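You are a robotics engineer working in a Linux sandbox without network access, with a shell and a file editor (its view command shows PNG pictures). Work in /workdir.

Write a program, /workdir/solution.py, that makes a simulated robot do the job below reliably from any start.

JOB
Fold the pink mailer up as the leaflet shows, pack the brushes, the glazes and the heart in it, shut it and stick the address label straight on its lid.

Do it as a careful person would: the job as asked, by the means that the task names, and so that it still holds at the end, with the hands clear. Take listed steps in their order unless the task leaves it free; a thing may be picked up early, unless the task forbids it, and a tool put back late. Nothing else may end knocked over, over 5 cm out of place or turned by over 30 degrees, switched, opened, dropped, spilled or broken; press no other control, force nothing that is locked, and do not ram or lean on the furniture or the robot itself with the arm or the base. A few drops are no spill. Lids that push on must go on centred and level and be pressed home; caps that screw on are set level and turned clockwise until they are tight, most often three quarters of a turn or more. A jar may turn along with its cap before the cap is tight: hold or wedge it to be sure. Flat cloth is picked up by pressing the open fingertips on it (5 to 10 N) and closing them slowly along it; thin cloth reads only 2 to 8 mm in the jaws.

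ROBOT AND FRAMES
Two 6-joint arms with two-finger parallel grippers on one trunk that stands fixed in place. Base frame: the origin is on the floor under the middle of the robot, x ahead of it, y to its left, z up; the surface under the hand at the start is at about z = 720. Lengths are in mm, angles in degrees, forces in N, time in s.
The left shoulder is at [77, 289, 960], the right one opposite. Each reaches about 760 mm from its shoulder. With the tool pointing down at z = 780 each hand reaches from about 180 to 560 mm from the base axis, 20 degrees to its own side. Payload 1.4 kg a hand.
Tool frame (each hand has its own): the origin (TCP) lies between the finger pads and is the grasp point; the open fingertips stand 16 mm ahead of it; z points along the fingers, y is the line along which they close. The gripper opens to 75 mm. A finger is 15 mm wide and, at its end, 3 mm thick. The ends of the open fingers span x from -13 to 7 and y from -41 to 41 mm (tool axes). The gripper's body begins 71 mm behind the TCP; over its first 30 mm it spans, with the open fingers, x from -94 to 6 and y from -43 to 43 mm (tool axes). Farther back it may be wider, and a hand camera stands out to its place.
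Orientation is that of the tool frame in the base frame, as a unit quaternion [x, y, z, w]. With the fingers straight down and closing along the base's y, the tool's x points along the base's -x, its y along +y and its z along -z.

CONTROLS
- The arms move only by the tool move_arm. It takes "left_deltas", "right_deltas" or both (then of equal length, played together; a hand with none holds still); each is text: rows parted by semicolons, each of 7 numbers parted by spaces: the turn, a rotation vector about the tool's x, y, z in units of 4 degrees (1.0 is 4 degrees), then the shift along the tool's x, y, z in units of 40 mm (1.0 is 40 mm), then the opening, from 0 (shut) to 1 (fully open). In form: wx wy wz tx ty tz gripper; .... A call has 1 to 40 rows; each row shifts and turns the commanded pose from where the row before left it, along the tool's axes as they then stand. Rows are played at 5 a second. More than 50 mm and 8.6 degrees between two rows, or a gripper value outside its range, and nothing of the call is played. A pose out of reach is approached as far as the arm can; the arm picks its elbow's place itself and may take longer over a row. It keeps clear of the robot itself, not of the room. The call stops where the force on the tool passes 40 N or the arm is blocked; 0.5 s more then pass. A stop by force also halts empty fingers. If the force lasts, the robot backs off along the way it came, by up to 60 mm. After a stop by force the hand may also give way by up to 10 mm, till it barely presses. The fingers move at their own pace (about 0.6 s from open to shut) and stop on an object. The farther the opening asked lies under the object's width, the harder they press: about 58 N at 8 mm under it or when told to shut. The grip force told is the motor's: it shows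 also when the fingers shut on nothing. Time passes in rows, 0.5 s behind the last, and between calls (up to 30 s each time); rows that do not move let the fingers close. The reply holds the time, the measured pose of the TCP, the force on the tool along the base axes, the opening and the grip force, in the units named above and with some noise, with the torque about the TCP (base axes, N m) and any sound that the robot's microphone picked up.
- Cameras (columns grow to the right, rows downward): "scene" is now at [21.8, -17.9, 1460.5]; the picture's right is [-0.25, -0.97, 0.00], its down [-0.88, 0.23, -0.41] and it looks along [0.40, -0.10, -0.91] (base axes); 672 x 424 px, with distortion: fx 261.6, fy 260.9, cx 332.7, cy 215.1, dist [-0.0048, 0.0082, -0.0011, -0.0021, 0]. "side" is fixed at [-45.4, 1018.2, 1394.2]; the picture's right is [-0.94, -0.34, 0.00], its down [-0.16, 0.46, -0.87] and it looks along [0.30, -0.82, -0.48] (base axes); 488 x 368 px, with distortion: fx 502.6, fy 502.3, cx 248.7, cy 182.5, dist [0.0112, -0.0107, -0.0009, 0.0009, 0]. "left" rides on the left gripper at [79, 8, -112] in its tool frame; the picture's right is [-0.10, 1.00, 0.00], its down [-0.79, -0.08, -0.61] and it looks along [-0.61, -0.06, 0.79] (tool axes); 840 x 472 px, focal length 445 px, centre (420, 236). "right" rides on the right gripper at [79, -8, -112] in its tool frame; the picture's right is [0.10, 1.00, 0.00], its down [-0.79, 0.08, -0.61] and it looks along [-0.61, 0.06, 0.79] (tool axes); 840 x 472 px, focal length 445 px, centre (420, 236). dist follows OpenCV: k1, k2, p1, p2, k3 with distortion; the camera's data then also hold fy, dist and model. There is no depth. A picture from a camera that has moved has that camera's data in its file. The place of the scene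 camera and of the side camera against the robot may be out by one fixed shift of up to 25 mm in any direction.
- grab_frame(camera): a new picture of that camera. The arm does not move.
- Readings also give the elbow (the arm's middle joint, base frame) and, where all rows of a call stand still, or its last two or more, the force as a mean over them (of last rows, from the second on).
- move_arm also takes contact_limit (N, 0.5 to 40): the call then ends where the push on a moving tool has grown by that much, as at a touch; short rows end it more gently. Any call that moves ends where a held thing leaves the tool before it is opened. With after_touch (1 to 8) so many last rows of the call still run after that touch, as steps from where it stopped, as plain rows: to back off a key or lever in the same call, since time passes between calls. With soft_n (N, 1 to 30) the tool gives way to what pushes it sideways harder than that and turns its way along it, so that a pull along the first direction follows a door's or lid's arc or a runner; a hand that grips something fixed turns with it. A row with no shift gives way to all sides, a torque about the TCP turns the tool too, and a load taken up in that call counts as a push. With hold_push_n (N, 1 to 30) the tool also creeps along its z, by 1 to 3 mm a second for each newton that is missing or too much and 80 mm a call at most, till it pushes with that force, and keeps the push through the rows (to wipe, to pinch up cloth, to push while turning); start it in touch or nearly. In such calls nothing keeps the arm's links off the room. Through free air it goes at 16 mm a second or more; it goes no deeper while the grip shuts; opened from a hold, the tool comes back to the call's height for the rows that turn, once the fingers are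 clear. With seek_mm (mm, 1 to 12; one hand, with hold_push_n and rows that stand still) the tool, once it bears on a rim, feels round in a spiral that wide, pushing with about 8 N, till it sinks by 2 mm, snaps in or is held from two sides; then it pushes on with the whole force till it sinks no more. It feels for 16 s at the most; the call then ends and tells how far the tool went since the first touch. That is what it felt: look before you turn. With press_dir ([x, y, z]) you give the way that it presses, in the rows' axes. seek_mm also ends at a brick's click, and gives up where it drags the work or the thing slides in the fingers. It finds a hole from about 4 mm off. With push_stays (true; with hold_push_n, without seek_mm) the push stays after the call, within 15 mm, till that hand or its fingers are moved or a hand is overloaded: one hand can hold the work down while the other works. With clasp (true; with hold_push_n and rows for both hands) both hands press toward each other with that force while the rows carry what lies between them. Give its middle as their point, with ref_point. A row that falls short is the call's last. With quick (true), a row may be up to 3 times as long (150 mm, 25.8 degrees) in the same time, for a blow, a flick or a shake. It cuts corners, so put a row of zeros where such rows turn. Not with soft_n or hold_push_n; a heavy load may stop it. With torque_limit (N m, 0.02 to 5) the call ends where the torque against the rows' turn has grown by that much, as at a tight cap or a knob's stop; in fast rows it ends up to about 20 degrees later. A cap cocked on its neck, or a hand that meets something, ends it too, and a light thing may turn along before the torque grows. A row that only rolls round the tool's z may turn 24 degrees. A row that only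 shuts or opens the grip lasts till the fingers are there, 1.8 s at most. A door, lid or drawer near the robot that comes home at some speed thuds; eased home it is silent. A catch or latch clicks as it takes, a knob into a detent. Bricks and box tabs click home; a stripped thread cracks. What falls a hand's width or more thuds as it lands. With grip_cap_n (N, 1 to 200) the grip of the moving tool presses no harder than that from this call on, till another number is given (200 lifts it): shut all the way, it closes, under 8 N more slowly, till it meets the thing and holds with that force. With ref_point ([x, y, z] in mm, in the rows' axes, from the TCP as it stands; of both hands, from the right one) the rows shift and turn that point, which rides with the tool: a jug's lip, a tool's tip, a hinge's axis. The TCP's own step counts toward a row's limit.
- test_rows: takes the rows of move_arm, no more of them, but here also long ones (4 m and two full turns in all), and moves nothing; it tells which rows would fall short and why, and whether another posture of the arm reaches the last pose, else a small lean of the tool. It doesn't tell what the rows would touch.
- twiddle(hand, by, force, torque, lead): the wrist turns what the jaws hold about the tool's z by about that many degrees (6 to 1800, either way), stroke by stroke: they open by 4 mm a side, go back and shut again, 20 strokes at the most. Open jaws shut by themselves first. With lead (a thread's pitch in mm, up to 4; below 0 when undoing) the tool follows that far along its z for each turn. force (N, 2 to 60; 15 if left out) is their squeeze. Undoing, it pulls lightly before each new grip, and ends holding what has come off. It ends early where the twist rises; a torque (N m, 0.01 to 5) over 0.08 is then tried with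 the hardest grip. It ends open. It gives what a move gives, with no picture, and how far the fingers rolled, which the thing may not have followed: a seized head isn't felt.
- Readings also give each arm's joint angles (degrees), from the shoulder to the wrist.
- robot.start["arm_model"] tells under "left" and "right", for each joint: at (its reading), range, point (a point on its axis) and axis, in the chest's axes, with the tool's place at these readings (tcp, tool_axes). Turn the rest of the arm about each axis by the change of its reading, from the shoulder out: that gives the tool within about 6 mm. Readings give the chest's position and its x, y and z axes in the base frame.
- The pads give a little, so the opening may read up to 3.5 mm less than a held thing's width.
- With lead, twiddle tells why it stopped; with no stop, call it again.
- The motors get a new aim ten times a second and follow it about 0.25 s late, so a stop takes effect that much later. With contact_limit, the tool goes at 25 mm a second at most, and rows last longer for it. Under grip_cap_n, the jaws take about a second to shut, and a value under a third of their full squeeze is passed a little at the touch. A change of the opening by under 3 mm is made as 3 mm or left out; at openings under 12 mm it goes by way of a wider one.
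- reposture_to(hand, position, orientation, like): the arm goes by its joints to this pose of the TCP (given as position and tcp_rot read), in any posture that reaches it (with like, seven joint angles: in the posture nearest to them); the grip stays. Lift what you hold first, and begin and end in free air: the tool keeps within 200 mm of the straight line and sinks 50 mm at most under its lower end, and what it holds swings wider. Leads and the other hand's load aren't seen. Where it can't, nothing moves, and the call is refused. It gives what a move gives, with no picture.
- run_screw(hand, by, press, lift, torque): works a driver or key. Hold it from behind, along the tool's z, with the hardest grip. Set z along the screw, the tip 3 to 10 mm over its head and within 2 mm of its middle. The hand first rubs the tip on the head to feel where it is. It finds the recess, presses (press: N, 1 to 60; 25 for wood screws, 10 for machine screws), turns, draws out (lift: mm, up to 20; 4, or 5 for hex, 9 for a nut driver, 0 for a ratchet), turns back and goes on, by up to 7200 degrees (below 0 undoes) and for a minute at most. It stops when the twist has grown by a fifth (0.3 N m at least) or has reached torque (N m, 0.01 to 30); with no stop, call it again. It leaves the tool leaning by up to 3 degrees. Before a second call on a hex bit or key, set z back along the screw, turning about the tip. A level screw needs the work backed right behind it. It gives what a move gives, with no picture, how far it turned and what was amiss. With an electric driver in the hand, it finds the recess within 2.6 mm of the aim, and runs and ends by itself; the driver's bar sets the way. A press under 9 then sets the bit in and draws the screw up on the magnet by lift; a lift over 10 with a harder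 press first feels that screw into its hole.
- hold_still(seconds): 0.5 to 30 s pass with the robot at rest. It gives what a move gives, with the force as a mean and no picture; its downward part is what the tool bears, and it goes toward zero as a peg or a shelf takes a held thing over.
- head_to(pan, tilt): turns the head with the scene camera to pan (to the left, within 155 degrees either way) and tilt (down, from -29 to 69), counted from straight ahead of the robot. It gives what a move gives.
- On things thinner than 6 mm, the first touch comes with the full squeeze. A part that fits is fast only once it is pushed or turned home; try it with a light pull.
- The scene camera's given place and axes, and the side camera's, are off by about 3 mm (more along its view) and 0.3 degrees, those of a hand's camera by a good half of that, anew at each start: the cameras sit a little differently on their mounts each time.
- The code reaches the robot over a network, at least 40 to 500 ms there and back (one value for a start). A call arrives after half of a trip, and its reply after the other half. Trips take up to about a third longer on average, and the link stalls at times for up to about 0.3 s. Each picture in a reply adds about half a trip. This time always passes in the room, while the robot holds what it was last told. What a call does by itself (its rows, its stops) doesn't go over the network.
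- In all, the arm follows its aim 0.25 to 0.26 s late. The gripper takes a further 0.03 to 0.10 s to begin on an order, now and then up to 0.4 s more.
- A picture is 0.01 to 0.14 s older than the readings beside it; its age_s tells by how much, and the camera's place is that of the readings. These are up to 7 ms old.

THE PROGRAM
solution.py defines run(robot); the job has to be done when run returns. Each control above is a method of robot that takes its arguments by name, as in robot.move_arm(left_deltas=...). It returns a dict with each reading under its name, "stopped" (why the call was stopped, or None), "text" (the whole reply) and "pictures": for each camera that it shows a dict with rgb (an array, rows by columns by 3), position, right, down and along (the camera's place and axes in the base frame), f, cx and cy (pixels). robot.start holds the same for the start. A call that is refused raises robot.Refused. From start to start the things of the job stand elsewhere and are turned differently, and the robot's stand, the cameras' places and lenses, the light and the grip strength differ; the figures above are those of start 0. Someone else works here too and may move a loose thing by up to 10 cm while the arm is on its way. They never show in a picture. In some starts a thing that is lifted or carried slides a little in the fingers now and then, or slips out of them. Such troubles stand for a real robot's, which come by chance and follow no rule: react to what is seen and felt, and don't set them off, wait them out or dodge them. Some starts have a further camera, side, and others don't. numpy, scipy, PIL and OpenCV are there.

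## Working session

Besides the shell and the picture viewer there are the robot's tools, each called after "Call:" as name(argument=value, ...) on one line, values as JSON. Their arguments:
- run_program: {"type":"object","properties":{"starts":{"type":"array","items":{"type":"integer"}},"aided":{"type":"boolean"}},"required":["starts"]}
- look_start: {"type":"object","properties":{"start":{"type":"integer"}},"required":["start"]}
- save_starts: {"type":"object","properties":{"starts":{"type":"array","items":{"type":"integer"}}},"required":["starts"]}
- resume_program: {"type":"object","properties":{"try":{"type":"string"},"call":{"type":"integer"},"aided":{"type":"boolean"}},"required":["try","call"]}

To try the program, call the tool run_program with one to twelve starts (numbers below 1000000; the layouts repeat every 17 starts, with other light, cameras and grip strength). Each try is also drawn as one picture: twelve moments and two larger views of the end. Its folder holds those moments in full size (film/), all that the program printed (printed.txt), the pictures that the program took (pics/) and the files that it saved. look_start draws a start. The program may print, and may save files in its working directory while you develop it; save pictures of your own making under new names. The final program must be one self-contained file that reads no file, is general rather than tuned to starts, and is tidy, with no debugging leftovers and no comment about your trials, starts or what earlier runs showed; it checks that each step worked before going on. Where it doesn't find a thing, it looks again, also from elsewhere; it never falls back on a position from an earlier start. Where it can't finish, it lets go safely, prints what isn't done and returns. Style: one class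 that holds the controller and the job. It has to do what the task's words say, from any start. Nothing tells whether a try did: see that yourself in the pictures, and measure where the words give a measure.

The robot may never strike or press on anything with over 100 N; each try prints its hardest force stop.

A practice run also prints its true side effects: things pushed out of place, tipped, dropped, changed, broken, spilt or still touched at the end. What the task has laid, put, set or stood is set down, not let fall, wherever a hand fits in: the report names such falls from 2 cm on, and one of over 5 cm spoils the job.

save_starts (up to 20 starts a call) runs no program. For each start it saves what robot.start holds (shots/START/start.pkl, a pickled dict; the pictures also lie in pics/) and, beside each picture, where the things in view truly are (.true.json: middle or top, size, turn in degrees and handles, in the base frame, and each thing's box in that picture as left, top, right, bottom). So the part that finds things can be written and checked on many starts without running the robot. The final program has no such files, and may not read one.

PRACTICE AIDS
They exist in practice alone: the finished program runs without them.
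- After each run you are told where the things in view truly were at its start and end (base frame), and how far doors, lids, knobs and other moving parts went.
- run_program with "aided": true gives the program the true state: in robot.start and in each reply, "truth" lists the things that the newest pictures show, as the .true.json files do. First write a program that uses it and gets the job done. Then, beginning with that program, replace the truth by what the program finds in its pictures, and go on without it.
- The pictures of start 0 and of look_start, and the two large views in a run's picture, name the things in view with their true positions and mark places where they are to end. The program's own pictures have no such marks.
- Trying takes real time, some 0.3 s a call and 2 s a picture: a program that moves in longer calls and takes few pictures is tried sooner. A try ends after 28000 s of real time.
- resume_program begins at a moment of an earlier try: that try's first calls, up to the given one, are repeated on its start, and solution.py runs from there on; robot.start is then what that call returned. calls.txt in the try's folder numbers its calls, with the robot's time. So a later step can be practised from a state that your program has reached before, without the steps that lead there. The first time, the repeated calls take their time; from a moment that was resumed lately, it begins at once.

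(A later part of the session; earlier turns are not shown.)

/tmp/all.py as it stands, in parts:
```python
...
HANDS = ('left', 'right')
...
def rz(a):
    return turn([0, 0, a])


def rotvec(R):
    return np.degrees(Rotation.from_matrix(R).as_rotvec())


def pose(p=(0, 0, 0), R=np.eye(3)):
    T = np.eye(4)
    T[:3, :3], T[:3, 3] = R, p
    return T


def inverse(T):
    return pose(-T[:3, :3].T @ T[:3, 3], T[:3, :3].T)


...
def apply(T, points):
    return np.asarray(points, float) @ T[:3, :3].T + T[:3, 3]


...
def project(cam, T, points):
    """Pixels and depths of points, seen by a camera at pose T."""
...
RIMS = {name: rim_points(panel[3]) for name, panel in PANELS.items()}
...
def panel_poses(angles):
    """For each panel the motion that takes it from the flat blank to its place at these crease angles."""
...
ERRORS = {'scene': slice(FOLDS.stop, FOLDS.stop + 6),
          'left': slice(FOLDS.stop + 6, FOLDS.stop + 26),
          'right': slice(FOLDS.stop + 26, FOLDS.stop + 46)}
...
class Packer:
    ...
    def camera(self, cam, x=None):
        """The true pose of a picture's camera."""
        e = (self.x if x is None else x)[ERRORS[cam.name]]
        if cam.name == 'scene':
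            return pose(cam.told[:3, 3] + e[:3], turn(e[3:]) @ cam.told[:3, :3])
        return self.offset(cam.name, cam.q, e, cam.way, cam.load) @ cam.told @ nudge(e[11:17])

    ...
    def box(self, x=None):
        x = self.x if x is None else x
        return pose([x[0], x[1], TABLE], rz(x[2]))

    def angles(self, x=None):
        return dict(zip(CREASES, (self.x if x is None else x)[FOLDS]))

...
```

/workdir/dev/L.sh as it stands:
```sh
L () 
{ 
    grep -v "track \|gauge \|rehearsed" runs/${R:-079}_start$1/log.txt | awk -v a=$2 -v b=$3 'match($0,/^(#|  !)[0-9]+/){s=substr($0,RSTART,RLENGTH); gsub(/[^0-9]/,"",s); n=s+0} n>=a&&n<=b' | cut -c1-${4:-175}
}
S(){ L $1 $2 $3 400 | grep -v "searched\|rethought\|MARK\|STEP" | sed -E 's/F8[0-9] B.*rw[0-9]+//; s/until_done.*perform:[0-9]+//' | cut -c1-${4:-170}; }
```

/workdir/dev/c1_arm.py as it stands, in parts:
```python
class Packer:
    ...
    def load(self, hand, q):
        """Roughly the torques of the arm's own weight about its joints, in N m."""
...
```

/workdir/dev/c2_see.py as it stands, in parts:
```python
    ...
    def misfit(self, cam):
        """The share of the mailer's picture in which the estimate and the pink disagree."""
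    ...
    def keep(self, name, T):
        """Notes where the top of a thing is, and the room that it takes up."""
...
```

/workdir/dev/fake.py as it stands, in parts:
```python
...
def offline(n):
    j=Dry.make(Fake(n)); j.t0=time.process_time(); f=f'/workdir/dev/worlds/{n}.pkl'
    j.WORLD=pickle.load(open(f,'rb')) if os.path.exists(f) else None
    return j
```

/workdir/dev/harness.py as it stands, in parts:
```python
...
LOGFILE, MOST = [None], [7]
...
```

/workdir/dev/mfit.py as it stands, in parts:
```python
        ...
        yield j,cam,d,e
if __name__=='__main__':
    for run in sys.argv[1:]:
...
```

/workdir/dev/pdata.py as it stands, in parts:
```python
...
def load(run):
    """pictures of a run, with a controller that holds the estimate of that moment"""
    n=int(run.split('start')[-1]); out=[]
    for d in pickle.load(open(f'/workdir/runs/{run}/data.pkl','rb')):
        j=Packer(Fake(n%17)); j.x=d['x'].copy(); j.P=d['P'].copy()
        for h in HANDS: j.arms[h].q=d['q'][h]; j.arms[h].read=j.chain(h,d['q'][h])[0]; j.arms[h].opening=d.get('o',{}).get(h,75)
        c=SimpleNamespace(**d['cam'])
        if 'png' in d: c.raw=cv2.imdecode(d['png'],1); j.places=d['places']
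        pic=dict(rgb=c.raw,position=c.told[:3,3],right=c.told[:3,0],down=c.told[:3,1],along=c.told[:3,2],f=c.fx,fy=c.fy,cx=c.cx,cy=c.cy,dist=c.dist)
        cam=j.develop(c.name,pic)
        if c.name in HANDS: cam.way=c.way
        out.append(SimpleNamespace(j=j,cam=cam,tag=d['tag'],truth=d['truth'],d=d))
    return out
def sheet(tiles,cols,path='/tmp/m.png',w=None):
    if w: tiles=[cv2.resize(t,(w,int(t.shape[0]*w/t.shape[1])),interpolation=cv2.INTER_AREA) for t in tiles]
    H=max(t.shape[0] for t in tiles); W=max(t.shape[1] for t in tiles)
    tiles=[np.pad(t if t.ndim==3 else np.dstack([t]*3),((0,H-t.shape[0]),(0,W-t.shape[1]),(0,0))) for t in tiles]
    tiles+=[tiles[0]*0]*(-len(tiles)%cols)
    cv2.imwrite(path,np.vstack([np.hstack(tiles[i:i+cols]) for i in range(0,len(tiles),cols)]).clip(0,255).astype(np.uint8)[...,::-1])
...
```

```bash
cd /workdir; cat >> dev/fake.py <<'F'
def restored(ck):
    n=int(re.search(r'start(\d+)',ck)[1])%17; j=offline(n); d=pickle.load(open(ck,'rb'))[2]; j.__dict__.update(d)
    for h in HANDS: j.robot.r.T[h]=j.arms[h].command
    LOGFILE[0]=sys.stdout; j.WHY=1
    return j
F
cat > /tmp/t.py <<'F'
exec(open('/workdir/dev/fake.py').read())
j=restored('/workdir/runs/079_start55/ck_packing_the_glazes.pkl')
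print(j.places['heart'][:3,3], rotvec(j.places['heart'][:3,:3]), j.x[ERRORS['left']][:12], j.x[ERRORS['scene']], j.edge)
for i in range(3):
    for f in (j.pack_plan,j.fetch_plan):
        j.room=9
        try: g,p=f('left','heart'); print(f.__name__,j.room,p[:3,3])
        except Failed as e: print(e)
F
python3 /tmp/t.py; python3 - <<'F'
import json,glob
for n in range(17):
    T={}
    for f in glob.glob(f'/workdir/shots/{n}/pics/*.true.json'):
        for t in json.load(open(f))['things']: T[t['name']]=t
    print(n,*[(k[:3],[int(v) for v in T[k]['centre'][:2]],int(T[k]['yaw'])) for k in ('brushes','glazes','heart') if k in T])
F
```

```text
[193.  405.9 747. ] [  0.    0.  -56.5] [-0.1  0.6  0.5 -0.2  0.8 -1.8 -9.2  1.  -0.4 -0.2 -0.2  0. ] [ -3.6   9.7 -14.2  -0.1  -0.1  -0. ] 5
    why carry_plan left [ 50.3 -25.9   0.3   0.3] room -1.34 0: lim-8 [  0  43 113  72 119 124]; 1: lim2 [-13  34 126  63 128 113] c-1.3 table?; 2: lim2 [-13  40 126  57 128 113] c0.1 table?; 4: c0.1 front
there is no room for the left hand
    why carry_plan left [ -37.7  -14.9   -0.1  402.9  169.7 -103.9] room -1.07 1: c-1.1 table?; 2: c-0.8 table?; 3: lim6 [ 37  59  69  81 118 -64]; 4: c-0.9 table?
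there is no room for the left hand
    why carry_plan left [ 52.8 -25.6   0.1   0.5] room -1.30 0: lim-10 [  1  45 112  73 120 126]; 1: lim0 [-11  35 125  64 130 116] c-1.3 table?; 2: lim0 [-11  41 125  58 130 116] c0.3 table?; 4: c0.2 front
there is no room for the left hand
    why carry_plan left [-38.4 -14.5  -0.3 404.  174.   20.2] room -1.05 1: c-1.1 table?; 2: c-0.8 table?; 3: lim-6 [ 6 70 48 93 62 13]; 4: lim3 [ 6 80 47 84 62 13] c-1.0 table?
there is no room for the left hand
    why carry_plan left [ 52.7 -25.    0.5   0.3] room -1.34 0: lim-10 [  1  45 112  73 120 126]; 1: lim-0 [-11  35 126  63 130 116] c-1.3 table?; 2: lim-0 [-11  41 125  57 130 116] c0.2 table?; 4: c0.2 front
there is no room for the left hand
    why carry_plan left [-38.5 -14.4  -0.3 395.8 176.8  29.1] room -1.05 1: c-1.1 table?; 2: c-0.8 table?; 3: lim4 [ 4 62 64 83 59 20]; 4: c-1.1 table?
there is no room for the left hand
0 ('bru', [275, 272], 68) ('gla', [346, 246], 73) ('hea', [424, 240], 64)
1 ('bru', [489, 202], 85) ('gla', [564, 199], 90) ('hea', [641, 215], 81)
2 ('bru', [518, 297], -175) ('gla', [509, 371], -170) ('hea', [480, 444], -179)
3 ('bru', [257, 235], 176) ('gla', [261, 310], -179) ('hea', [244, 387], 172)
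4 ('bru', [341, 430], -91) ('gla', [266, 429], -86) ('hea', [191, 407], -95)
5 ('bru', [573, 357], 55) ('gla', [636, 316], 60) ('hea', [711, 291], 51)
6 ('bru', [417, 277], -109) ('gla', [345, 299], -104) ('hea', [267, 301], -113)
7 ('bru', [452, 503], 25) ('gla', [486, 436], 30) ('hea', [538, 377], 21)
8 ('bru', [533, 399], -58) ('gla', [471, 357], -53) ('hea', [419, 298], -62)
9 ('bru', [416, 414], 68) ('gla', [486, 389], 73) ('hea', [564, 382], 64)
10 ('bru', [441, 305], -53) ('gla', [383, 258], -48) ('hea', [337, 194], -57)
11 ('bru', [416, 433], 9) ('gla', [431, 360], 14) ('hea', [465, 289], 5)
12 ('bru', [288, 249], 88) ('gla', [363, 249], 93) ('hea', [439, 269], 84)
13 ('bru', [413, 155], -143) ('gla', [366, 213], -138) ('hea', [302, 260], -147)
14 ('bru', [449, 214], -159) ('gla', [420, 283], -154) ('hea', [373, 345], -163)
15 ('bru', [618, 430], -110) ('gla', [547, 453], -105) ('hea', [469, 458], -114)
16 ('bru', [433, 203], 123) ('gla', [494, 247], 128) ('hea', [544, 307], 119)
```

```bash
cd /workdir; sed -n 12,27p runs/079_start55/log.txt | cut -c1-120; cat > /tmp/t.py <<'F'
exec(open('/workdir/dev/fake.py').read())
j=restored('/workdir/runs/079_start55/ck_packing_the_glazes.pkl')
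for dx,yaw in ((0,-95),(-8,-95),(5,-90),(-8,-100)):
    j.keep('heart',pose([191+dx,407,747],rz(yaw)))
    for f in (j.pack_plan,j.fetch_plan):
        j.room=9
        try: g,p=f('left','heart'); print(dx,yaw,f.__name__,j.room,p[:3,3])
        except Failed as e: print(e)
F
python3 /tmp/t.py; sed -n '/def find_things(/,/def seek(/p' dev/c2_see.py; sed -n '/def look(/,/def free_ways(/p' dev/c4_plan.py
```

```text
  track scene 242 1.00 moved [ 0.  -0.1  0. ]
#24 t68 watched | box[225, 38, 721] y-92 t0 | off [-6.4  2.3 -0.6]  
  found leaflet 0.89 [632.5  -9.5 720. ]
  found feeder 0.84 [ 278.9 -311.3  795. ]
  found glazes 0.78 [260.5 430.2 748. ]
  seek scene brushes 0.89 [ 0.5 -3.1 -4.5]
  seek scene heart 0.61 [  7.3 -19.  119.5]
#24 t68 surveyed | box[225, 38, 721] y-92 t0 | off [-6.4  2.3 -0.6]  
MARK cal call 24 time 68 cpu 6
ERR brushes [-2.6  1.1  0.   1.1]
ERR glazes [-2.9 -0.7  0.   0.6]
ERR heart [  4.8  -3.7   0.  129.1]
ERR board [-2.9 -0.7  0.   1.1]
ERR label [ 3.8  1.  -1.  -0.9]
edge 5 leaflet [632.5  -9.5 720. ] {'left': np.float64(970.0), 'right': np.float64(-950.0)}
  rehearsed back ear left [218.6  40.3 -92.6] 1.11 False
    why carry_plan left [ 26.1 -26.5  -0.1  -0. ] room -1.32 0: lim-8 [ -39   35  107   73   88 -128]; 1: lim-4 [ -33   29  123   64   85 -123] c-1.3 table?; 2: lim-4 [ -33   34  124   57   85 -123] c-1.1 table?; 4: c-0.1 front
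there is no room for the left hand
    why carry_plan left [-21.9 -28.    0.  416.3 216.1  26.3] room -1.30 1: c-1.3 table?; 2: c-1.2 table?; 3: lim-9 [  17    7  150  -11   86 -129]; 4: lim-9 [  17   32  152  -39   86 -129]
there is no room for the left hand
    why carry_plan left [ 10.7 -28.   -0.2  -0.2] room -2.55 0: lim0 [ -28   26  119   65   96 -119]; 1: lim4 [ -24   22  133   54   94 -115] c-2.6 table?; 2: lim4 [ -24   28  134   47   94 -115] c-1.6 table?; 4: c0.5 front
there is no room for the left hand
    why carry_plan left [-18.4 -28.    0.2 428.3 202.5 -47.6] room -2.46 1: c-2.5 table?; 2: c-1.9 table?; 3: lim-13 [ -4  34 104  52  58 129]; 4: lim-13 [ -4  47 106  37  58 129]
there is no room for the left hand
    why carry_plan left [  0.1 -28.   -0.1  -0.2] room -0.65 1: c-0.7 table?; 2: c-0.3 table?; 4: c-0.1 back
there is no room for the left hand
    why carry_plan left [  0.  -28.   -0.1 417.2 221.6 -22.6] room -0.65 1: c-0.7 table?; 2: c-0.3 table?
there is no room for the left hand
    why carry_plan left [-17.7 -28.    0.2  -0.2] room -2.30 1: c-2.3 table?; 2: c-1.3 table?; 3: lim-16 [  39   22  126    1   79 -135]; 4: lim-16 [  40   38  128  -17   79 -135] c-0.1 front
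there is no room for the left hand
    why carry_plan left [-17.6 -28.    0.  425.  229.6  30.1] room -2.30 1: c-2.3 table?; 2: c-1.3 table?; 3: lim-10 [  13    8  146   -5   83 -129]; 4: lim-10 [  13   31  148  -31   83 -129]
there is no room for the left hand
    def find_things(self, cam):
        """Finds the furnishings, the board, the goods and the feeder in a picture of the whole table."""
        view = self.top_view(cam, cam.rgb * (1 - cam.hidden[..., None]), pose([550, 0, TABLE]), (350, 900), 5.0)
        x, y, light = np.arange(200, 901, 5), np.arange(-900, 901, 5), view.mean(-1)
        green = (view[..., 1] - view[..., 0]) / (light + 8)
        middle, far = np.abs(y) < 450, x > 450
        green -= np.percentile(green[np.outer(middle, far & (x < 700)) & (light > 60)], 75)
        table, wood = (green > -0.09) & (light > 60), (green < -0.19) & (view[..., 2] < 0.9 * view[..., 1])
        off = (table[middle].sum(0) < 0.15 * wood[middle].sum(0)) & (x < 450)
        self.edge = x[off].max(initial=0) + 5
        bare = table[:, far].sum(1) < 0.1 * (light[:, far] > 0).sum(1)
        for hand, s in SIDE.items():
            side = np.abs(y[bare & (-s * y > 400)]).min(initial=900) + 30
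            self.things[hand + ' furniture'] = block(pose([800, -s * (side + 300), 0]), 800, 600, 0, 900 if s < 0 else 2000)
        for name, centre, top, reach, swing, ground in (
                ('leaflet', (720, 0), 0, (300, 250), 42, GREEN), ('feeder', (420, -420), FEEDER, 280, 66, GREEN),
                ('glazes', (450, 330), BOARD + GOODS['glazes'].height, 330, 180, WOOD)):
            score, T = self.locate(cam, name, pose([*centre, TABLE + top], rz(-90)), reach, swing, ground)
            self.note('found', name, '%.2f' % score, T[:3, 3])
            if score < 0.5:
                return False
            self.keep(name, T)
        self.keep('label', self.places['feeder'])
        board = pose([0, 0, -GOODS['glazes'].height]) @ self.places['glazes']
        self.keep('board', self.locate(cam, 'board', board, 60, 18, GREEN)[1])
        for name, y in (('brushes', 75), ('heart', -75)):
            self.keep(name, board @ pose([0, y, GOODS[name].height], rz(-90 * (name == 'heart'))))
            self.seek(cam, name, 60, 180)
        return True

    def place_of(self, name):
        """The pose of a thing's top, as it was last seen; what lies in the tray goes along with it."""
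        return self.box() @ self.stowed[name] if name in self.stowed else self.places[name]

    def over_tray(self, point):
        return (np.abs(apply(inverse(self.box()), point)[:2]) < (98, 62)).all()

    def ground(self, point):
        """The height over the table, and the colour, of what lies under a point."""
        if self.over_tray(point):
            return CARD, SHADED_PINK
        return (BOARD, WOOD) if distance(self.things['board'], np.array([*point[:2], TABLE + 1])) < 0 else (0, GREEN)

    def seek(self, cam, name, reach, swing, centre=None):
    def look(self, hand, point, way, far=(120, 160, 280), slack=25):
        """A picture of a point by a hand's camera, taken about along a direction."""
        heading, lean = np.degrees(np.arctan2(way[1], way[0])), np.degrees(np.arctan2(np.hypot(*way[:2]), -way[2]))

        def plan(heading, lean, roll, far):
            return [pose(point, rz(heading) @ tilted(lean, 0, 0) @ rz(roll)) @ pose([0, 0, -far], ry(25)) @ pose([-79, 0, 112])]

        ranges = [heading + np.array([-slack, 0, slack]), lean + np.array([-slack, 0, slack]), (-180, 0, 180), far]
        self.go(hand, plan(*self.choose(hand, plan, ranges, [dict(opening=75)]))[0], 75)
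        return self.shot(hand)

    def look_down(self, hand, point, far=(190, 240, 320)):
        """A picture of a point from above, and a little from the side of the hand's shoulder."""
        way = unit((point - self.arms[hand].base) * [1, 1, 0])
        return self.look(hand, point, 0.3 * way - [0, 0, 1], far, 30)

    def refit(self, cam, creases):
        """Fits the estimate to a picture, after checking the angles of these creases. Returns whether it fits."""
        self.loosen(3, 1.5)
        x, P = self.x.copy(), self.P.copy()
        found = self.track(cam) or (cam.name == 'scene' and self.search_mailer(cam, 45) and self.track(cam))
        for _ in range(3):
            if not sum(self.gauge(cam, name) for name in creases):
                break
            gauged = {name: self.angles()[name] for name in creases}
            self.x[BOX.stop:], self.P = x[BOX.stop:], P.copy()
            self.x[BOX] = self.x[BOX] if cam.name == 'scene' else x[BOX]
            self.loosen(5, 2)
            self.expect(gauged, 6)
            found = self.track(cam)
        return found

    def rethink(self, cam, creases):
        """Seeks the mailer anew, at any turn and with any angle of its large panels. Returns whether the best fit will do."""
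        x, P = self.x, self.P
        fits = [(self.misfit(cam) - 0.04, x, P)]
        guesses = [{name: angle} for name in ('back', 'lid') if name in creases for angle in np.linspace(*SPANS[name], 7)]
        for guess in ({}, *guesses):
            self.x, self.P = x.copy(), P.copy()
            self.expect(guess, 10)
            if self.search_mailer(cam, 45 if guess else 180) and self.refit(cam, creases):
                fits.append((self.misfit(cam), self.x, self.P))
        misfit, self.x, self.P = min(fits, key=lambda fit: fit[0])
        self.note('rethought', ['%.2f' % fit[0] for fit in fits])
        return misfit < 0.25

    def watch(self, *creases):
        """Finds the mailer anew from the head, and checks the angles of these creases."""
        for pan in (0, 15, -15):
            if pan:
                self.take(self.robot.head_to(pan=pan, tilt=62))
            cam = self.shot('scene')
            if (self.refit(cam, creases) and self.misfit(cam) < 0.15) or self.rethink(cam, creases):
                self.say('watched')
                return cam
        raise Failed('the mailer is not to be seen')

    def survey(self):
        """Finds the blank, measures the errors of both arms against it, and finds the other things."""
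        self.play({hand: [self.rest_pose(hand)] for hand in HANDS}, step=40, swing=7)
        self.take(self.robot.head_to(pan=0, tilt=62))
        self.x[BOX] = 400, 0, -90
        self.search_mailer(self.shot('scene'), 180)
        self.loosen(25, 2)
        self.watch()
        for hand in HANDS:
            for swing, lean, roll, back in ((0, 15, 0, 170), (-25, 35, 50, 180), (25, 35, -50, 180), (0, 5, 0, 130)):
                centre = apply(self.box(), [0, 30, 0])
                heading = np.degrees(np.arctan2(*(centre - self.arms[hand].base)[1::-1]))

                def plan(lean, back):
                    return [pose(centre, rz(heading + swing) @ tilted(lean, 0, 0) @ rz(roll)) @ pose([0, 0, -back])]

                with suppress(Failed):
                    values = self.choose(hand, plan, [(0, lean, 65), (120, back, 300)], [dict(opening=75)])
                    self.go(hand, plan(*values)[0], 75)
                    if self.track(self.shot(hand)):
                        continue
                self.withdraw(hand)
                self.watch()
            self.rest(hand)
        for pan in (0, 20, -20):
            self.take(self.robot.head_to(pan=pan, tilt=62))
            if self.find_things(self.watch()):
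                return
        raise Failed('the goods, the label or the leaflet are not to be seen')

    # ------------------------------------------------------------ giving each step a place
    # A step is a generator: it plans, yields, and then acts. So it can be planned for any place of the mailer.

    def rehearse(self, step, place, least):
        """Plans a step as if the mailer stood at a place. Returns the room in it, or -9 if that is under `least`."""
        here, goals = self.x[BOX].copy(), {hand: arm.goal for hand, arm in self.arms.items()}
        motion, self.x[BOX], self.room, self.least = self.box(place) @ inverse(self.box()), place, 9.0, least
        try:
            if self.carrier:
                arm = self.arms[self.carrier]
                arm.goal = motion @ arm.goal
                if np.abs(place - here).max() > 0:
                    self.choose(self.carrier, lambda _: [arm.goal], [(0, 0, 0)], [dict(opening=CARD, ignore=PANELS)])
            next(step)
            return self.room
        except Failed:
            return -9.0
        finally:
            self.x[BOX], self.least = here, 0.1
            for hand, arm in self.arms.items():
                arm.goal = goals[hand]

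    def free_ways(self, hands, wish):
```

```bash
cd /workdir; sed -i 's/((0,-95),(-8,-95),(5,-90),(-8,-100))/((0,174),(-10,174),(-10,165),(-10,183))/' /tmp/t.py; python3 /tmp/t.py | cut -c1-200
```

```text
    why carry_plan left [-38.1 -28.    0.1  -0.1] room -1.12 2: c-0.6 table?; 3: lim-9 [  48   25  137  -27   99 -128]; 4: lim-9 [  48   46  136  -46   99 -128] c-1.1 table?
there is no room for the left hand
0 174 fetch_plan 0.9734864940258117 [460.3 337.2 737. ]
    why carry_plan left [-38.2 -28.    0.1  -0.1] room -1.12 2: c-0.6 table?; 3: lim-9 [  48   25  137  -27   99 -128]; 4: lim-9 [  48   46  136  -46   99 -128] c-1.1 table?
there is no room for the left hand
-10 174 fetch_plan 0.5521196709592512 [396.5 258.6 737. ]
    why carry_plan left [-16.6  28.    0.2  -0.1] room -1.21 1: c-0.8 table?; 2: c-1.2 table?; 3: lim-10 [  55   50   74   67  119 -129]; 4: lim-9 [  55   59   78   54  119 -129] c0.0 front
there is no room for the left hand
-10 165 fetch_plan 0.6625811253321489 [449.8 301.1 737. ]
    why carry_plan left [-38. -28.   0.  -0.] room -1.12 2: c-0.6 table?; 3: lim-9 [  48   25  137  -27   99 -128]; 4: lim-9 [  48   46  136  -46   99 -128] c-1.1 table?
there is no room for the left hand
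    why carry_plan left [ -32.2   -6.4    0.1  378.5  284.1 -126.1] room 0.50 2: c0.5 table?; 4: c0.6 table?
-10 183 fetch_plan 0.4990368287852357 [378.5 284.1 737. ]
```

```bash
cd /workdir; grep -B3 "is not where it was" runs/079_start*/log.txt | cut -c1-130; sed -n '/def track(/,/def misfit(/p' dev/c2_see.py
```

```text
runs/079_start44/log.txt-  track scene 495 0.50 moved [1.6 4.5 0.6]
runs/079_start44/log.txt-  gauge back expected 2 likely [0. 0.] range 1754
runs/079_start44/log.txt-  track right 126 0.01 moved [0. 0. 0.]
runs/079_start44/log.txt:  TROUBLE walls the mailer is not where it was fold_walls:2392 perform:1288 roll:1807 raise_back:1731 app
--
runs/079_start51/log.txt-  rehearsed lid right [ 413.7 -165.3  -88.7] -9.00 False
runs/079_start51/log.txt-  rehearsed lid right [418.2 -42.2 -90.1] 0.72 True
runs/079_start51/log.txt-  track left 123 0.21 moved [ 0.3 -0.1  0.3]
runs/079_start51/log.txt:  TROUBLE bending the wing by 80 degrees the mailer is not where it was until_done:2361 perform:1284 drag
--
runs/079_start54/log.txt-#365 t1004 STEP bending the inner by 9 degrees | box[359, -163, 722] y-49 t0 F82 lfe94 lbe98 rfe89 rbe99 
runs/079_start54/log.txt-  rehearsed side right [ 340.5 -140.6  -48.4] 1.71 False
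runs/079_start54/log.txt-  track right 53 0.19 moved [-4.8 -4.9 -1.5]
runs/079_start54/log.txt:  TROUBLE bending the inner by 9 degrees the mailer is not where it was until_done:2361 perform:1288 lift
--
runs/079_start55/log.txt-  seek left glazes 0.76 [-5.3  5.7  0. ]
runs/079_start55/log.txt-#578 t1437 gripped l miss[ 1.  -1.  -1.9] F[ 1 -1  1] o26 | 
runs/079_start55/log.txt-  track left 54 0.07 moved [0.7 0.5 0.1]
runs/079_start55/log.txt:  TROUBLE packing the glazes the mailer is not where it was until_done:2361 perform:1288 pack:2150 approa
--
runs/079_start60/log.txt-  rehearsed second wall right [ 460.6  -29.  -104.6] 0.74 False
runs/079_start60/log.txt-  realign right [ 8.9 -4.  -7.3]
runs/079_start60/log.txt-  track right 118 0.29 moved [ 0.8  1.  -0.6]
runs/079_start60/log.txt:  TROUBLE walls the mailer is not where it was fold_walls:2388 perform:1288 roll:1808 approach:1302
    def track(self, cam, rounds=9):
        """Fits the estimate to the mailer's outline in a picture. Returns False, and leaves it, if that fails."""
        start, prior = np.r_[self.x, np.zeros(6)], np.diag(np.r_[np.zeros(STATES), SHOT_SPREAD] ** 2)
        prior[:STATES, :STATES] = self.P
        x, known = start.copy(), np.linalg.inv(prior)
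        for turn_no in range(rounds):
            uv, n, J = self.outline_slopes(cam, x)
            if len(uv) < 12:
                return True
            doubt = np.sqrt(np.einsum('ij,jk,ik->i', J, prior, J))
            reach = np.clip(2.5 * doubt * 0.62 ** turn_no, 3, 70)
            found, seen = self.pink_edges(cam, uv, n, reach)
            miss = ((seen - uv) * n).sum(1)
            weight = found / (1 + (miss / (0.35 * reach)) ** 2) / np.maximum(1.5, 0.3 * reach) ** 2
            P = np.linalg.inv(known + J.T @ (J * weight[:, None]))
            x += P @ (known @ (start - x) + J.T @ (weight * miss))
        agree = (found & (np.abs(miss) < 2)).mean()
        self.tracked(cam, len(uv), agree, x[:STATES])
        if agree < 0.3:
            return len(uv) < 40
        self.x, self.P = x[:STATES], P[:STATES, :STATES]
        for hand, arm in self.arms.items():
            arm.goal = self.offset(hand, arm.aim) @ self.chain(hand, arm.aim)[0]
        return True

    def outline_slopes(self, cam, x):
        """The outline at an estimate, and how far it moves along its normals with each entry."""
        def view(x):
            return inverse(self.box(x)) @ self.camera(cam, x) @ nudge(x[STATES:])

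        T, poses = view(x), panel_poses(self.angles(x))
        panel, points, uv, n = self.outline(cam, T, poses)
        frames = np.array(list(poses.values()))[panel]
        places = np.einsum('nij,nj->ni', frames[:, :3, :3], points) + frames[:, :3, 3]
        J = np.zeros((len(uv), len(x)))
        for i in np.r_[BOX, ERRORS[cam.name], STATES:len(x)]:
            other = x.copy()
            other[i] += 0.01
            J[:, i] = ((project(cam, view(other), places)[0] - uv) * n).sum(1) / 0.01
        for k, name in enumerate(PANELS):
            while PANELS[name][0] and (panel == k).any():
                parent, point, axis, _ = PANELS[name]
                axis, arm = poses[parent][:3, :3] @ [*axis, 0], places[panel == k] - apply(poses[parent], [*point, 1])
                moved = project(cam, T, places[panel == k] + np.radians(0.1) * np.cross(axis, arm))[0]
                J[panel == k, FOLDS.start + CREASES.index(name)] = ((moved - uv[panel == k]) * n[panel == k]).sum(1) * 10
                name = parent
        return uv, n, J

    def top_view(self, cam, image, frame, half, scale, height=0.0):
        """A picture redrawn as seen from above, on a plane of a frame; `scale` is mm a pixel."""
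        X, Y = np.meshgrid(np.arange(-half[0], half[0] + 0.1, scale), np.arange(-half[1], half[1] + 0.1, scale))
        uv, depth = project(cam, self.camera(cam), apply(frame, np.stack([X, Y, np.full_like(X, height)], -1)))
        uv[depth < 20] = -99
        uv = np.clip(uv, -99, 9999).astype(np.float32)
        return cv2.remap(image, uv[..., 0], uv[..., 1], cv2.INTER_LINEAR)

    @staticmethod
    def votes(cam):
        """1 where a picture shows pink, -1 where it clearly shows something else, 0 where that is open."""
        return np.float32(np.where(cam.pink > 0.17, 1.0, np.where(cam.light > 60, -1.0, 0.0)) * (1 - cam.hidden))

    def misfit(self, cam):
```

```bash
cd /workdir; cat dev/pdata.py | cut -c1-200; cat > dev/over.py <<'F'
"""over.py run tag ... : draws the estimated outline on saved pictures (tag = call number of the picture)"""
import sys
exec(open('/workdir/dev/fake.py').read())
LOGFILE[0]=sys.stdout
def load(run,tag):
    D=pickle.load(open(f'/workdir/runs/{run}/data.pkl','rb')); d=min(D,key=lambda d:abs(d['tag']-tag))
    j=offline(int(run.split('start')[1])%17); j.x,j.P=d['x'].copy(),d['P'].copy()
    return j,d
if __name__=='__main__':
    ims=[]
    for a in sys.argv[1:]:
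        run,tag=a.split(':'); j,d=load(run,int(tag)); cam=SimpleNamespace(**d['cam']); im=cv2.imdecode(d['png'],1)[...,::-1].copy()
        T=inverse(j.box())@j.camera(cam)
        for name,P in panel_poses(j.angles()).items():
            uv,z=project(cam,T,apply(P,RIMS[name][0]))
            for u,v in uv[z>20]:
                if abs(u)<3000 and abs(v)<3000: cv2.circle(im,(int(u),int(v)),1,(0,255,0),-1)
        cv2.putText(im,'%s %d'%(run,d['tag']),(5,20),0,0.6,(0,255,255),2); ims.append(cv2.resize(im,(640,380)))
    if len(ims)%2: ims.append(ims[0]*0)
    cv2.imwrite('/tmp/m.png',np.vstack([np.hstack(ims[k:k+2]) for k in range(0,len(ims),2)]))
F
grep -B4 -A2 "is not where it was" runs/079_start5[145]/log.txt runs/079_start60/log.txt | grep -o "start[0-9]*/log.txt-#[0-9]*"; python3 - <<'F'
import pickle
for s,a,b in ((51,453,461),(54,365,375),(55,578,588),(60,380,425)):
    print(s,[(d['tag'],d['cam']['name']) for d in pickle.load(open(f'/workdir/runs/079_start{s}/data.pkl','rb')) if a<=d['tag']<=b])
F
```

```text
exec(open('/workdir/dev/fake.py').read())
_J={}
def load(run):
    """pictures of a run, with a controller that holds the estimate of that moment"""
    n=int(run.split('start')[-1]); out=[]
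    for d in pickle.load(open(f'/workdir/runs/{run}/data.pkl','rb')):
        j=Packer(Fake(n%17)); j.x=d['x'].copy(); j.P=d['P'].copy()
        for h in HANDS: j.arms[h].q=d['q'][h]; j.arms[h].read=j.chain(h,d['q'][h])[0]; j.arms[h].opening=d.get('o',{}).get(h,75)
        c=SimpleNamespace(**d['cam'])
        if 'png' in d: c.raw=cv2.imdecode(d['png'],1); j.places=d['places']
        pic=dict(rgb=c.raw,position=c.told[:3,3],right=c.told[:3,0],down=c.told[:3,1],along=c.told[:3,2],f=c.fx,fy=c.fy,cx=c.cx,cy=c.cy,dist=c.dist)
        cam=j.develop(c.name,pic)
        if c.name in HANDS: cam.way=c.way
        out.append(SimpleNamespace(j=j,cam=cam,tag=d['tag'],truth=d['truth'],d=d))
    return out
def sheet(tiles,cols,path='/tmp/m.png',w=None):
    if w: tiles=[cv2.resize(t,(w,int(t.shape[0]*w/t.shape[1])),interpolation=cv2.INTER_AREA) for t in tiles]
    H=max(t.shape[0] for t in tiles); W=max(t.shape[1] for t in tiles)
    tiles=[np.pad(t if t.ndim==3 else np.dstack([t]*3),((0,H-t.shape[0]),(0,W-t.shape[1]),(0,0))) for t in tiles]
    tiles+=[tiles[0]*0]*(-len(tiles)%cols)
    cv2.imwrite(path,np.vstack([np.hstack(tiles[i:i+cols]) for i in range(0,len(tiles),cols)]).clip(0,255).astype(np.uint8)[...,::-1])
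def mine(e,name,z=None):
    m=e.truth['pink mailer']; t=e.truth[name]
    G=e.j.box()@inverse(pose([*m['centre'][:2],720],rz(m['yaw'])))
    return G@pose([*t['centre'][:2],t['foot_top_z'][1] if z is None else z],rz(t['yaw']-90*(name=='heart')))
np.set_printoptions(precision=1,suppress=True)
start51/log.txt-#453
start54/log.txt-#365
start55/log.txt-#578
start55/log.txt-#588
51 [(453, 'scene'), (455, 'left'), (461, 'scene')]
54 [(367, 'right'), (373, 'scene'), (375, 'right')]
55 [(581, 'left'), (588, 'scene')]
60 [(405, 'scene'), (408, 'right'), (414, 'scene'), (416, 'right')]
```

```bash
cd /workdir; python3 dev/over.py 079_start51:455 079_start54:367 079_start55:581 079_start60:408
```

```text
(no output)
```

View /tmp/m.png

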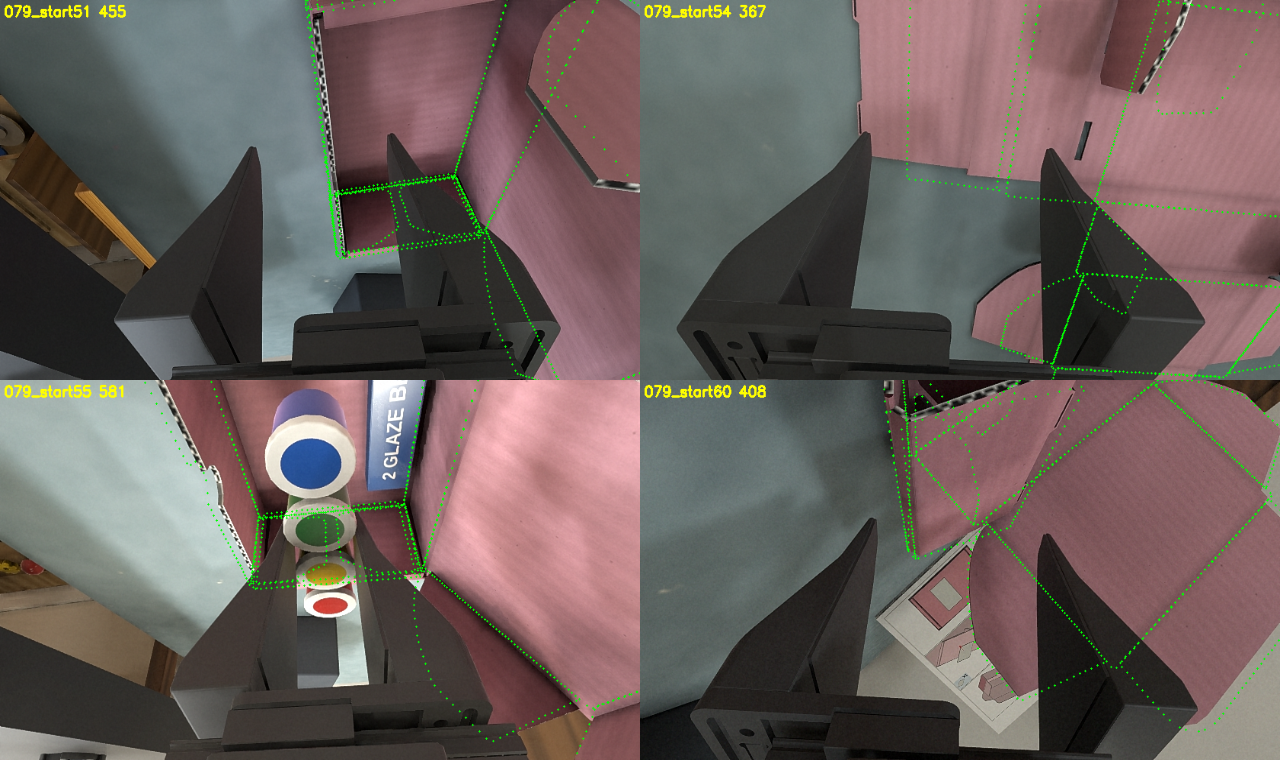

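```bash
cd /workdir; sed -n '/def misfit(/,/def gauge(/p' dev/c2_see.py | head -40; cat > /tmp/t.py <<'F'
exec(open('/workdir/dev/pdata.py').read())
for s,tags in ((51,[455]),(54,[367]),(55,[581]),(60,[408]),(44,None),(42,None)):
    E=load(f'079_start{s}')
    print(s,[(e.tag,round(float(e.j.misfit(e.cam)),2)) for e in E if e.cam.name!='scene' and (tags is None or e.tag in tags)][:45])
F
python3 /tmp/t.py
```

```text
    def misfit(self, cam):
        """The share of the mailer's picture in which the estimate and the pink disagree."""
        T, votes = inverse(self.box()) @ self.camera(cam), self.votes(cam)
        shape = self.silhouette(cam, T, panel_poses(self.angles()))
        size = np.ones((1 + 2 * int(6 * cam.fx / np.linalg.norm(T[:3, 3])),) * 2)
        patches = cv2.connectedComponents(cv2.morphologyEx(np.uint8(votes > 0), cv2.MORPH_OPEN, size))[1]
        joined = np.isin(patches, np.setdiff1d(patches[shape > 0], 0))
        stray, missing = (joined & (cv2.dilate(shape, size) == 0)).sum(), ((votes < 0) & (cv2.erode(shape, size) > 0)).sum()
        return (stray + missing * (0.4 if self.stowed else 1)) / max(shape.sum(), 1)

    def search_mailer(self, cam, swing):
        """Seeks the mailer, folded as it is, over the whole table and within a swing of its turn."""
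        frame, half, scale = pose([400, 0, TABLE]), (620, 780), 5.0
        view, poses = self.top_view(cam, self.votes(cam), frame, half, scale), panel_poses(self.angles())
        eye, best = self.camera(cam)[:3, 3] - self.box()[:3, 3], (-1.0, None)
        for yaw in self.x[2] + np.arange(-swing, swing + 1, 3):
            shape = np.zeros((141, 141), np.uint8)
            for name, panel in PANELS.items():
                p = apply(pose(R=rz(yaw)) @ poses[name], [(*corner, 0) for corner in panel[3]])
                corners = (p + (p - eye) * p[:, 2:] / (eye[2] - p[:, 2:]))[:, :2] / scale + 70
                cv2.fillPoly(shape, [np.round(corners * 8).astype(np.int32)], 1, shift=3)
            shape = np.float32(2.0 * shape - cv2.dilate(shape, np.ones((9, 9))))
            _, score, _, (u, v) = cv2.minMaxLoc(cv2.matchTemplate(view, shape / np.abs(shape).sum(), cv2.TM_CCORR))
            best = max(best, (score, [400 - half[0] + (u + 70) * scale, -half[1] + (v + 70) * scale, wrap(yaw)]))
        self.note('searched', best[0], best[1])
        for i, spread in enumerate((12, 12, 3)):
            self.assume(i, best[1][i], spread)
        return best[0] > 0.3

    def gauge(self, cam, name):
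51 [(455, 0.01)]
54 [(367, 0.08)]
55 [(581, 0.1)]
60 [(408, 0.02)]
44 [(6, 0.1), (8, 0.0), (10, 0.0), (12, 0.0), (15, 0.06), (17, 0.0), (25, 0.0), (30, 0.0), (47, 0.01), (69, 0.0), (84, 0.0), (101, 0.0), (123, 0.0), (170, 0.0), (187, 0.02), (210, 0.03), (233, 0.01), (251, 0.02), (269, 0.0), (289, 0.0), (300, 0.01), (387, 0.19)]
42 [(6, 0.05), (8, 0.0), (10, 0.01), (12, 0.0), (15, 0.02), (17, 0.0), (19, 0.0), (21, 0.0), (26, 0.0), (42, 0.01), (64, 0.0), (81, 0.01), (103, 0.0), (149, 0.0), (163, 0.05), (186, 0.0), (201, 0.03), (224, 0.03), (241, 0.03), (258, 0.01), (278, 0.01), (289, 0.0), (345, 0.0), (360, 0.02), (418, 0.04), (442, 0.04), (469, 0.0), (495, 0.01), (504, 0.11), (514, 0.06), (516, 0.05), (525, 0.03), (527, 0.01), (535, 0.09), (545, 0.06), (547, 0.07), (557, 0.06), (559, 0.03), (568, 0.12), (578, 0.09), (581, 0.1), (596, 0.14), (641, 0.01), (644, 0.0), (648, 0.0)]
```

```bash
cd /workdir; . dev/L.sh; grep -n "MARK\|TROUBLE" runs/079_start54/log.txt | sed -E 's/until_done.*perform:[0-9]+//' | cut -c1-130; cat dev/c6_lid.py | sed -n '/def fold_flap/,$p'
```

```text
20:MARK cal call 24 time 64 cpu 5
39:  TROUBLE bending the back ear by 80 degrees the left back ear does not come off the table  fold_back_ear:1583 start_fold:1429
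91:MARK bending_the_back_ear_by_80_degrees call 144 time 355 cpu 29
115:MARK bending_the_front_by_38_degrees call 199 time 492 cpu 32
131:MARK bending_the_front_by_66_degrees call 230 time 650 cpu 38
166:MARK bending_the_front_ear_by_80_degrees call 291 time 840 cpu 54
181:  TROUBLE bending the inner by 9 degrees the left inner does not come off the table  lift_inner_wall:1434 start_fold:1429
206:  TROUBLE bending the inner by 9 degrees the mailer is not where it was  lift_inner_wall:1434 start_fold:1417 approach:1302
221:MARK bending_the_inner_by_9_degrees call 391 time 1060 cpu 59
231:MARK wall2 call 406 time 1093 cpu 62
309:  TROUBLE walls the tabs of the right wall do not click fold_walls:2392 perform:1288 roll:1832
319:MARK wall2 call 513 time 1285 cpu 77
361:MARK wall1 call 569 time 1388 cpu 86
415:MARK wall0 call 636 time 1510 cpu 91
416:MARK tray call 636 time 1510 cpu 91
494:MARK bending_the_wing_by_80_degrees call 753 time 1800 cpu 116
510:MARK bending_the_flap_by_68_degrees call 780 time 1855 cpu 120
532:MARK packing_the_brushes call 830 time 1944 cpu 128
554:MARK packing_the_glazes call 877 time 2034 cpu 136
565:MARK packing_the_heart call 899 time 2080 cpu 139
566:MARK bending_the_wing_by_80_degrees call 900 time 2088 cpu 139
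567:MARK bending_the_flap_by_68_degrees call 900 time 2088 cpu 139
    def fold_flap(self, hand):
        states = ((20, 0), (50, -16), (75, -32), (100, -48), (122, -60), (148, -72), (118, -55), (85, -38))
        return self.swing(hand, 'flap', [{'flap': flap, 'lid': lid} for flap, lid in states], {'flap': 81, 'lid': -32})

    def shut_lid(self, hand):
        """Takes lid and flap between the jaws, bends the flap in past the front wall and presses the lid home."""
        s, open_at = SIDE[hand], 90 - self.angles()['lid']

        def heading(angle):
            return np.array([0, -np.cos(np.radians(angle)), np.sin(np.radians(angle))])

        def spots(rise, bend):
            """The crease of the flap, and where the fingertips bear on the lid and on the flap."""
            edge = np.array([0, 59, 64.25]) + 114.5 * heading(rise)
            return (edge, edge - (27 if rise < 40 else 22) * heading(rise) + CARD / 2 * heading(rise + 90),
                    edge + 32 * heading(rise - bend) + CARD / 2 * heading(rise - bend + 90))

        steps = []      # the rear fingertip's place, the hand's lean toward the front, the opening, the creases
        for rise, behind in ((open_at, 12), ((open_at + 82) / 2, 2), (82, 1)) if open_at > 75 else ():
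            steps.append((spots(rise, 80)[0] + 22 * heading(-100) + [0, behind, 0], 8, 75, rise, 80))
        steps += [(spots(rise, 80)[1], lean, 75, rise, 80) for rise, lean in ((64, -2), (50, -6), (38, 0))
                  if rise < max(open_at + 8, 40)]
        for rise, bend in ((38, 88), (38, 101), (37, 113), (36, 124), (28, 123), (22, 118), (18, 114)):
            _, rear, front = spots(rise, bend)
            lean = np.degrees(np.arctan2(*(rear - front)[:0:-1]))
            steps.append((rear, lean, np.linalg.norm(rear - front), rise, bend))
        steps += [(spots(rise, 90)[1], lean, gap, rise, 98)
                  for rise, lean, gap in ((16, 18, 50), (14, 4, 62), (8, 2, 64), (1, 2, 64))]

        def plan(across, outward):
            poses = [self.box() @ pose(rear + [s * across, 0, 0], rx(lean) @ ry(s * outward) @ rz(90 + 90 * s) @ DOWN)
                     @ pose([-1.5, s * gap / 2, -TIP]) for rear, lean, gap, _, _ in steps]
            return [poses[0] @ pose([0, 0, -70]), *poses]

        stages = [dict(opening=gap, touch='card', folds={'lid': 90 - rise, 'flap': bend}, ignore=['lid', 'flap'])
                  for _, _, gap, rise, bend in (steps[0], *steps)]
        path = plan(*self.choose(hand, plan, [(10, 30, 45), (0, 20, 35)], stages))
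        holder = self.wall_hold(OTHER[hand], [stage['folds'] for stage in stages[1::3]], self.occupied(hand, path[::2], 75))
        if self.handles():
            self.label_plan('right')    # the mailer cannot be slid once it is shut
        yield
        path = self.approach(hand, path, 75)
        self.hold(holder)
        for k, (_, _, gap, rise, bend) in enumerate(steps, 1):
            push = heading(rise - 90) * np.interp(rise, (50, 110), (2.5, 0)) + heading(rise - bend - 90) * (bend - 80) / 16 * (rise > 17)
            self.move(hand, path[k], opening=gap, ramp=True, step=7, firm=False, push=self.box()[:3, :3] @ push)
            if rise == open_at or 17 < rise < 40:
                self.settle(hand, within=2, tries=2)
            self.say('shut %d %d' % (rise, bend), hand)
            if bend == 80 and np.linalg.norm(self.miss(hand)) > 19:
                self.move(hand, *path[k - 1::-1], push=[0, 0, 0], firm=False)
                self.unfinished |= {side + ' wing' for side in HANDS}
                raise Failed('a wing catches on its wall')
        self.move(hand, push=[0, 0, -12])
        self.say('pressed', hand)
        self.move(hand, push=[0, 0, 0])
        self.move(hand, pose([0, 0, 55]) @ self.arms[hand].goal, step=10)
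        self.expect(SHUT, 3)
        self.let_go(holder.hand)
        self.check_lid(hand)

    def check_lid(self, hand):
        """Sees from the side how far the lid is down."""
        self.rest(hand)
        for hand in (hand, OTHER[hand]):
            with suppress(Failed):
                cam = self.look(hand, apply(self.box(), [0, 0, 70]), self.box()[:3, :3] @ [-SIDE[hand], 0, -0.6], (200, 240, 330))
                self.rest(hand)
                if self.refit(cam, ['lid', 'flap']):
                    self.say('lid checked')
                    return
        self.watch('lid')
```

```bash
cd /workdir; . dev/L.sh; L 54 899 999 210 | grep -v "MARK\|STEP" | sed -E 's/(lfe|lbe|rfe|rbe|lo|lt|li|ro|rt|ri)[0-9]+ ?//g' | cut -c1-170 | head -48
```

```text
#899 t2080 packed | box[428, -29, 721] y-91 t0 F89 B89 L-35 T81 lw91 rw91 | off [-13.8  -5.8  -0.2] rt+5 bru [-4.8 43.9 11. ] y0 t0; gla [-0.3 17.  12. ] y0
  label plan [-7.8 -0.2 74.7 36. ] [148.9   6.6  -4.3]
#907 t2107 holds r miss[ 0.8  3.5 -1.2] F[ 0  0 11] o0 | 
#909 t2111 shut 123 80 l miss[0.6 0.9 0.5] F[-1 -2  0] o75 | 
#910 t2113 shut 102 80 l miss[-0.4  4.1 -3.9] F[3 5 0] o75 | B90 L-18
#911 t2115 shut 82 80 l miss[ 1.2  2.1 -2.9] F[2 3 1] o75 | B91 L2
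#912 t2116 shut 64 80 l miss[ 0.6 -0.5 -3.4] F[-1 -2  0] o75 | L23
#913 t2118 shut 50 80 l miss[ 0.5 -0.4 -5.5] F[-1  0  1] o75 | L39
#916 t2121 shut 38 80 l miss[0.8 0.7 0.3] F[0 0 0] o75 | L49
#919 t2124 shut 38 88 l miss[-2.2 -1.9 -0.9] F[ 0 -2  2] o44 | box[427, -28, 721] y-91 t0 L50 T98
#922 t2127 shut 38 101 l miss[-1.8 -1.  -0.3] F[1 0 1] o39 | L51 T111
#925 t2131 shut 37 113 l miss[-2.4  2.4  1. ] F[-3 -4  2] o34 | B90 L49 T124
#928 t2134 shut 36 124 l miss[0.8 3.7 3.5] F[-1 -1  4] o30 | L47 T134
#931 t2137 shut 28 123 l miss[1.2 3.  3.3] F[1 0 1] o31 | L56 T135
#934 t2140 shut 22 118 l miss[2.3 3.3 3.1] F[-1 -2  2] o31 | B91 L62 T134
#937 t2143 shut 18 114 l miss[1.9 0.6 0.1] F[2 2 0] o35 | L68 T127
#938 t2146 shut 16 98 l miss[-0.3 -6.2 -4.4] F[0 0 3] o51 | L75 T100
#939 t2148 shut 14 98 l miss[-0.8 -4.8 -3.1] F[-1 -1  1] o63 | L77 T99
#940 t2149 shut 8 98 l miss[-1.4 -3.8 -1.6] F[-1 -1  5] o63 | L82 T96
#941 t2150 shut 1 98 l miss[-0.1 -3.6  7.6] F[-2 -1 11] o62 | 
#942 t2151 pressed l miss[-1.3 -6.   5.4] F[-2 -2 18] o62 | 
  realign left [-5.4 -4.9 -6.4]
#952 t2177 lid checked | box[427, -28, 721] y-91 t0 F89 B91 L69 T103 lw91 rw91 | off [-17.   -3.6   0.2] rt+6 bru [-4.7 42.9 11. ] y0 t0; gla [-0.3 16.  12.
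#960 t2195 holds r miss[ 1.1  4.  -1.1] F[ 0 -2 13] o0 | 
#963 t2199 shut 38 80 l miss[-0.5 -2.2 -2.7] F[1 3 0] o74 | 
#966 t2203 shut 38 88 l miss[-1.1 -0.7 -0.5] F[ 0 -1 -1] o44 | 
#969 t2205 shut 38 101 l miss[0.9 1.1 1.6] F[ 0  0 -1] o40 | 
#972 t2209 shut 37 113 l miss[0.5 1.3 1.1] F[-3 -1  1] o34 | L70 T102
#974 t2211 shut 36 124 l miss[0.3 1.2 1.3] F[0 1 2] o31 | 
#977 t2215 shut 28 123 l miss[0.8 3.8 1.2] F[0 0 2] o30 | L78 T99
#980 t2217 shut 22 118 l miss[0.7 3.4 3.4] F[ 0 -1  4] o34 | L82 T96
#983 t2220 shut 18 114 l miss[1.9 5.4 8.8] F[-5 -4 11] o33 | B90 L83 T94 
#984 t2222 shut 16 98 l miss[ 6.4 12.4  4.1] F[-1  4  4] o49 | box[418, -27, 721] y-86 t0 B91 L82 T96 rw93
#985 t2224 shut 14 98 l miss[  1.1 -12.4 -10.8] F[0 2 3] o62 | box[406, -26, 721] y-79 t0 rw105
#986 t2226 shut 8 98 l miss[  1.1 -10.5  -3.3] F[-1  0  7] o65 | 
#987 t2227 shut 1 98 l miss[ 0.1 -8.6  6. ] F[-1 -1 15] o65 | 
#988 t2228 pressed l miss[ -0.1 -11.8   3.9] F[ 0 -1 21] o65 | 
  realign left [ -2.9 -18.4 -12.7]
#998 t2254 lid checked | box[405, -25, 721] y-80 t0 F89 B91 L64 T104 lw91 rw91 | off [-12.3  -9.   -1.2] T-52 rt+6 bru [-4.5 43.4 11. ] y0 t0; gla [-0.2 16.
```

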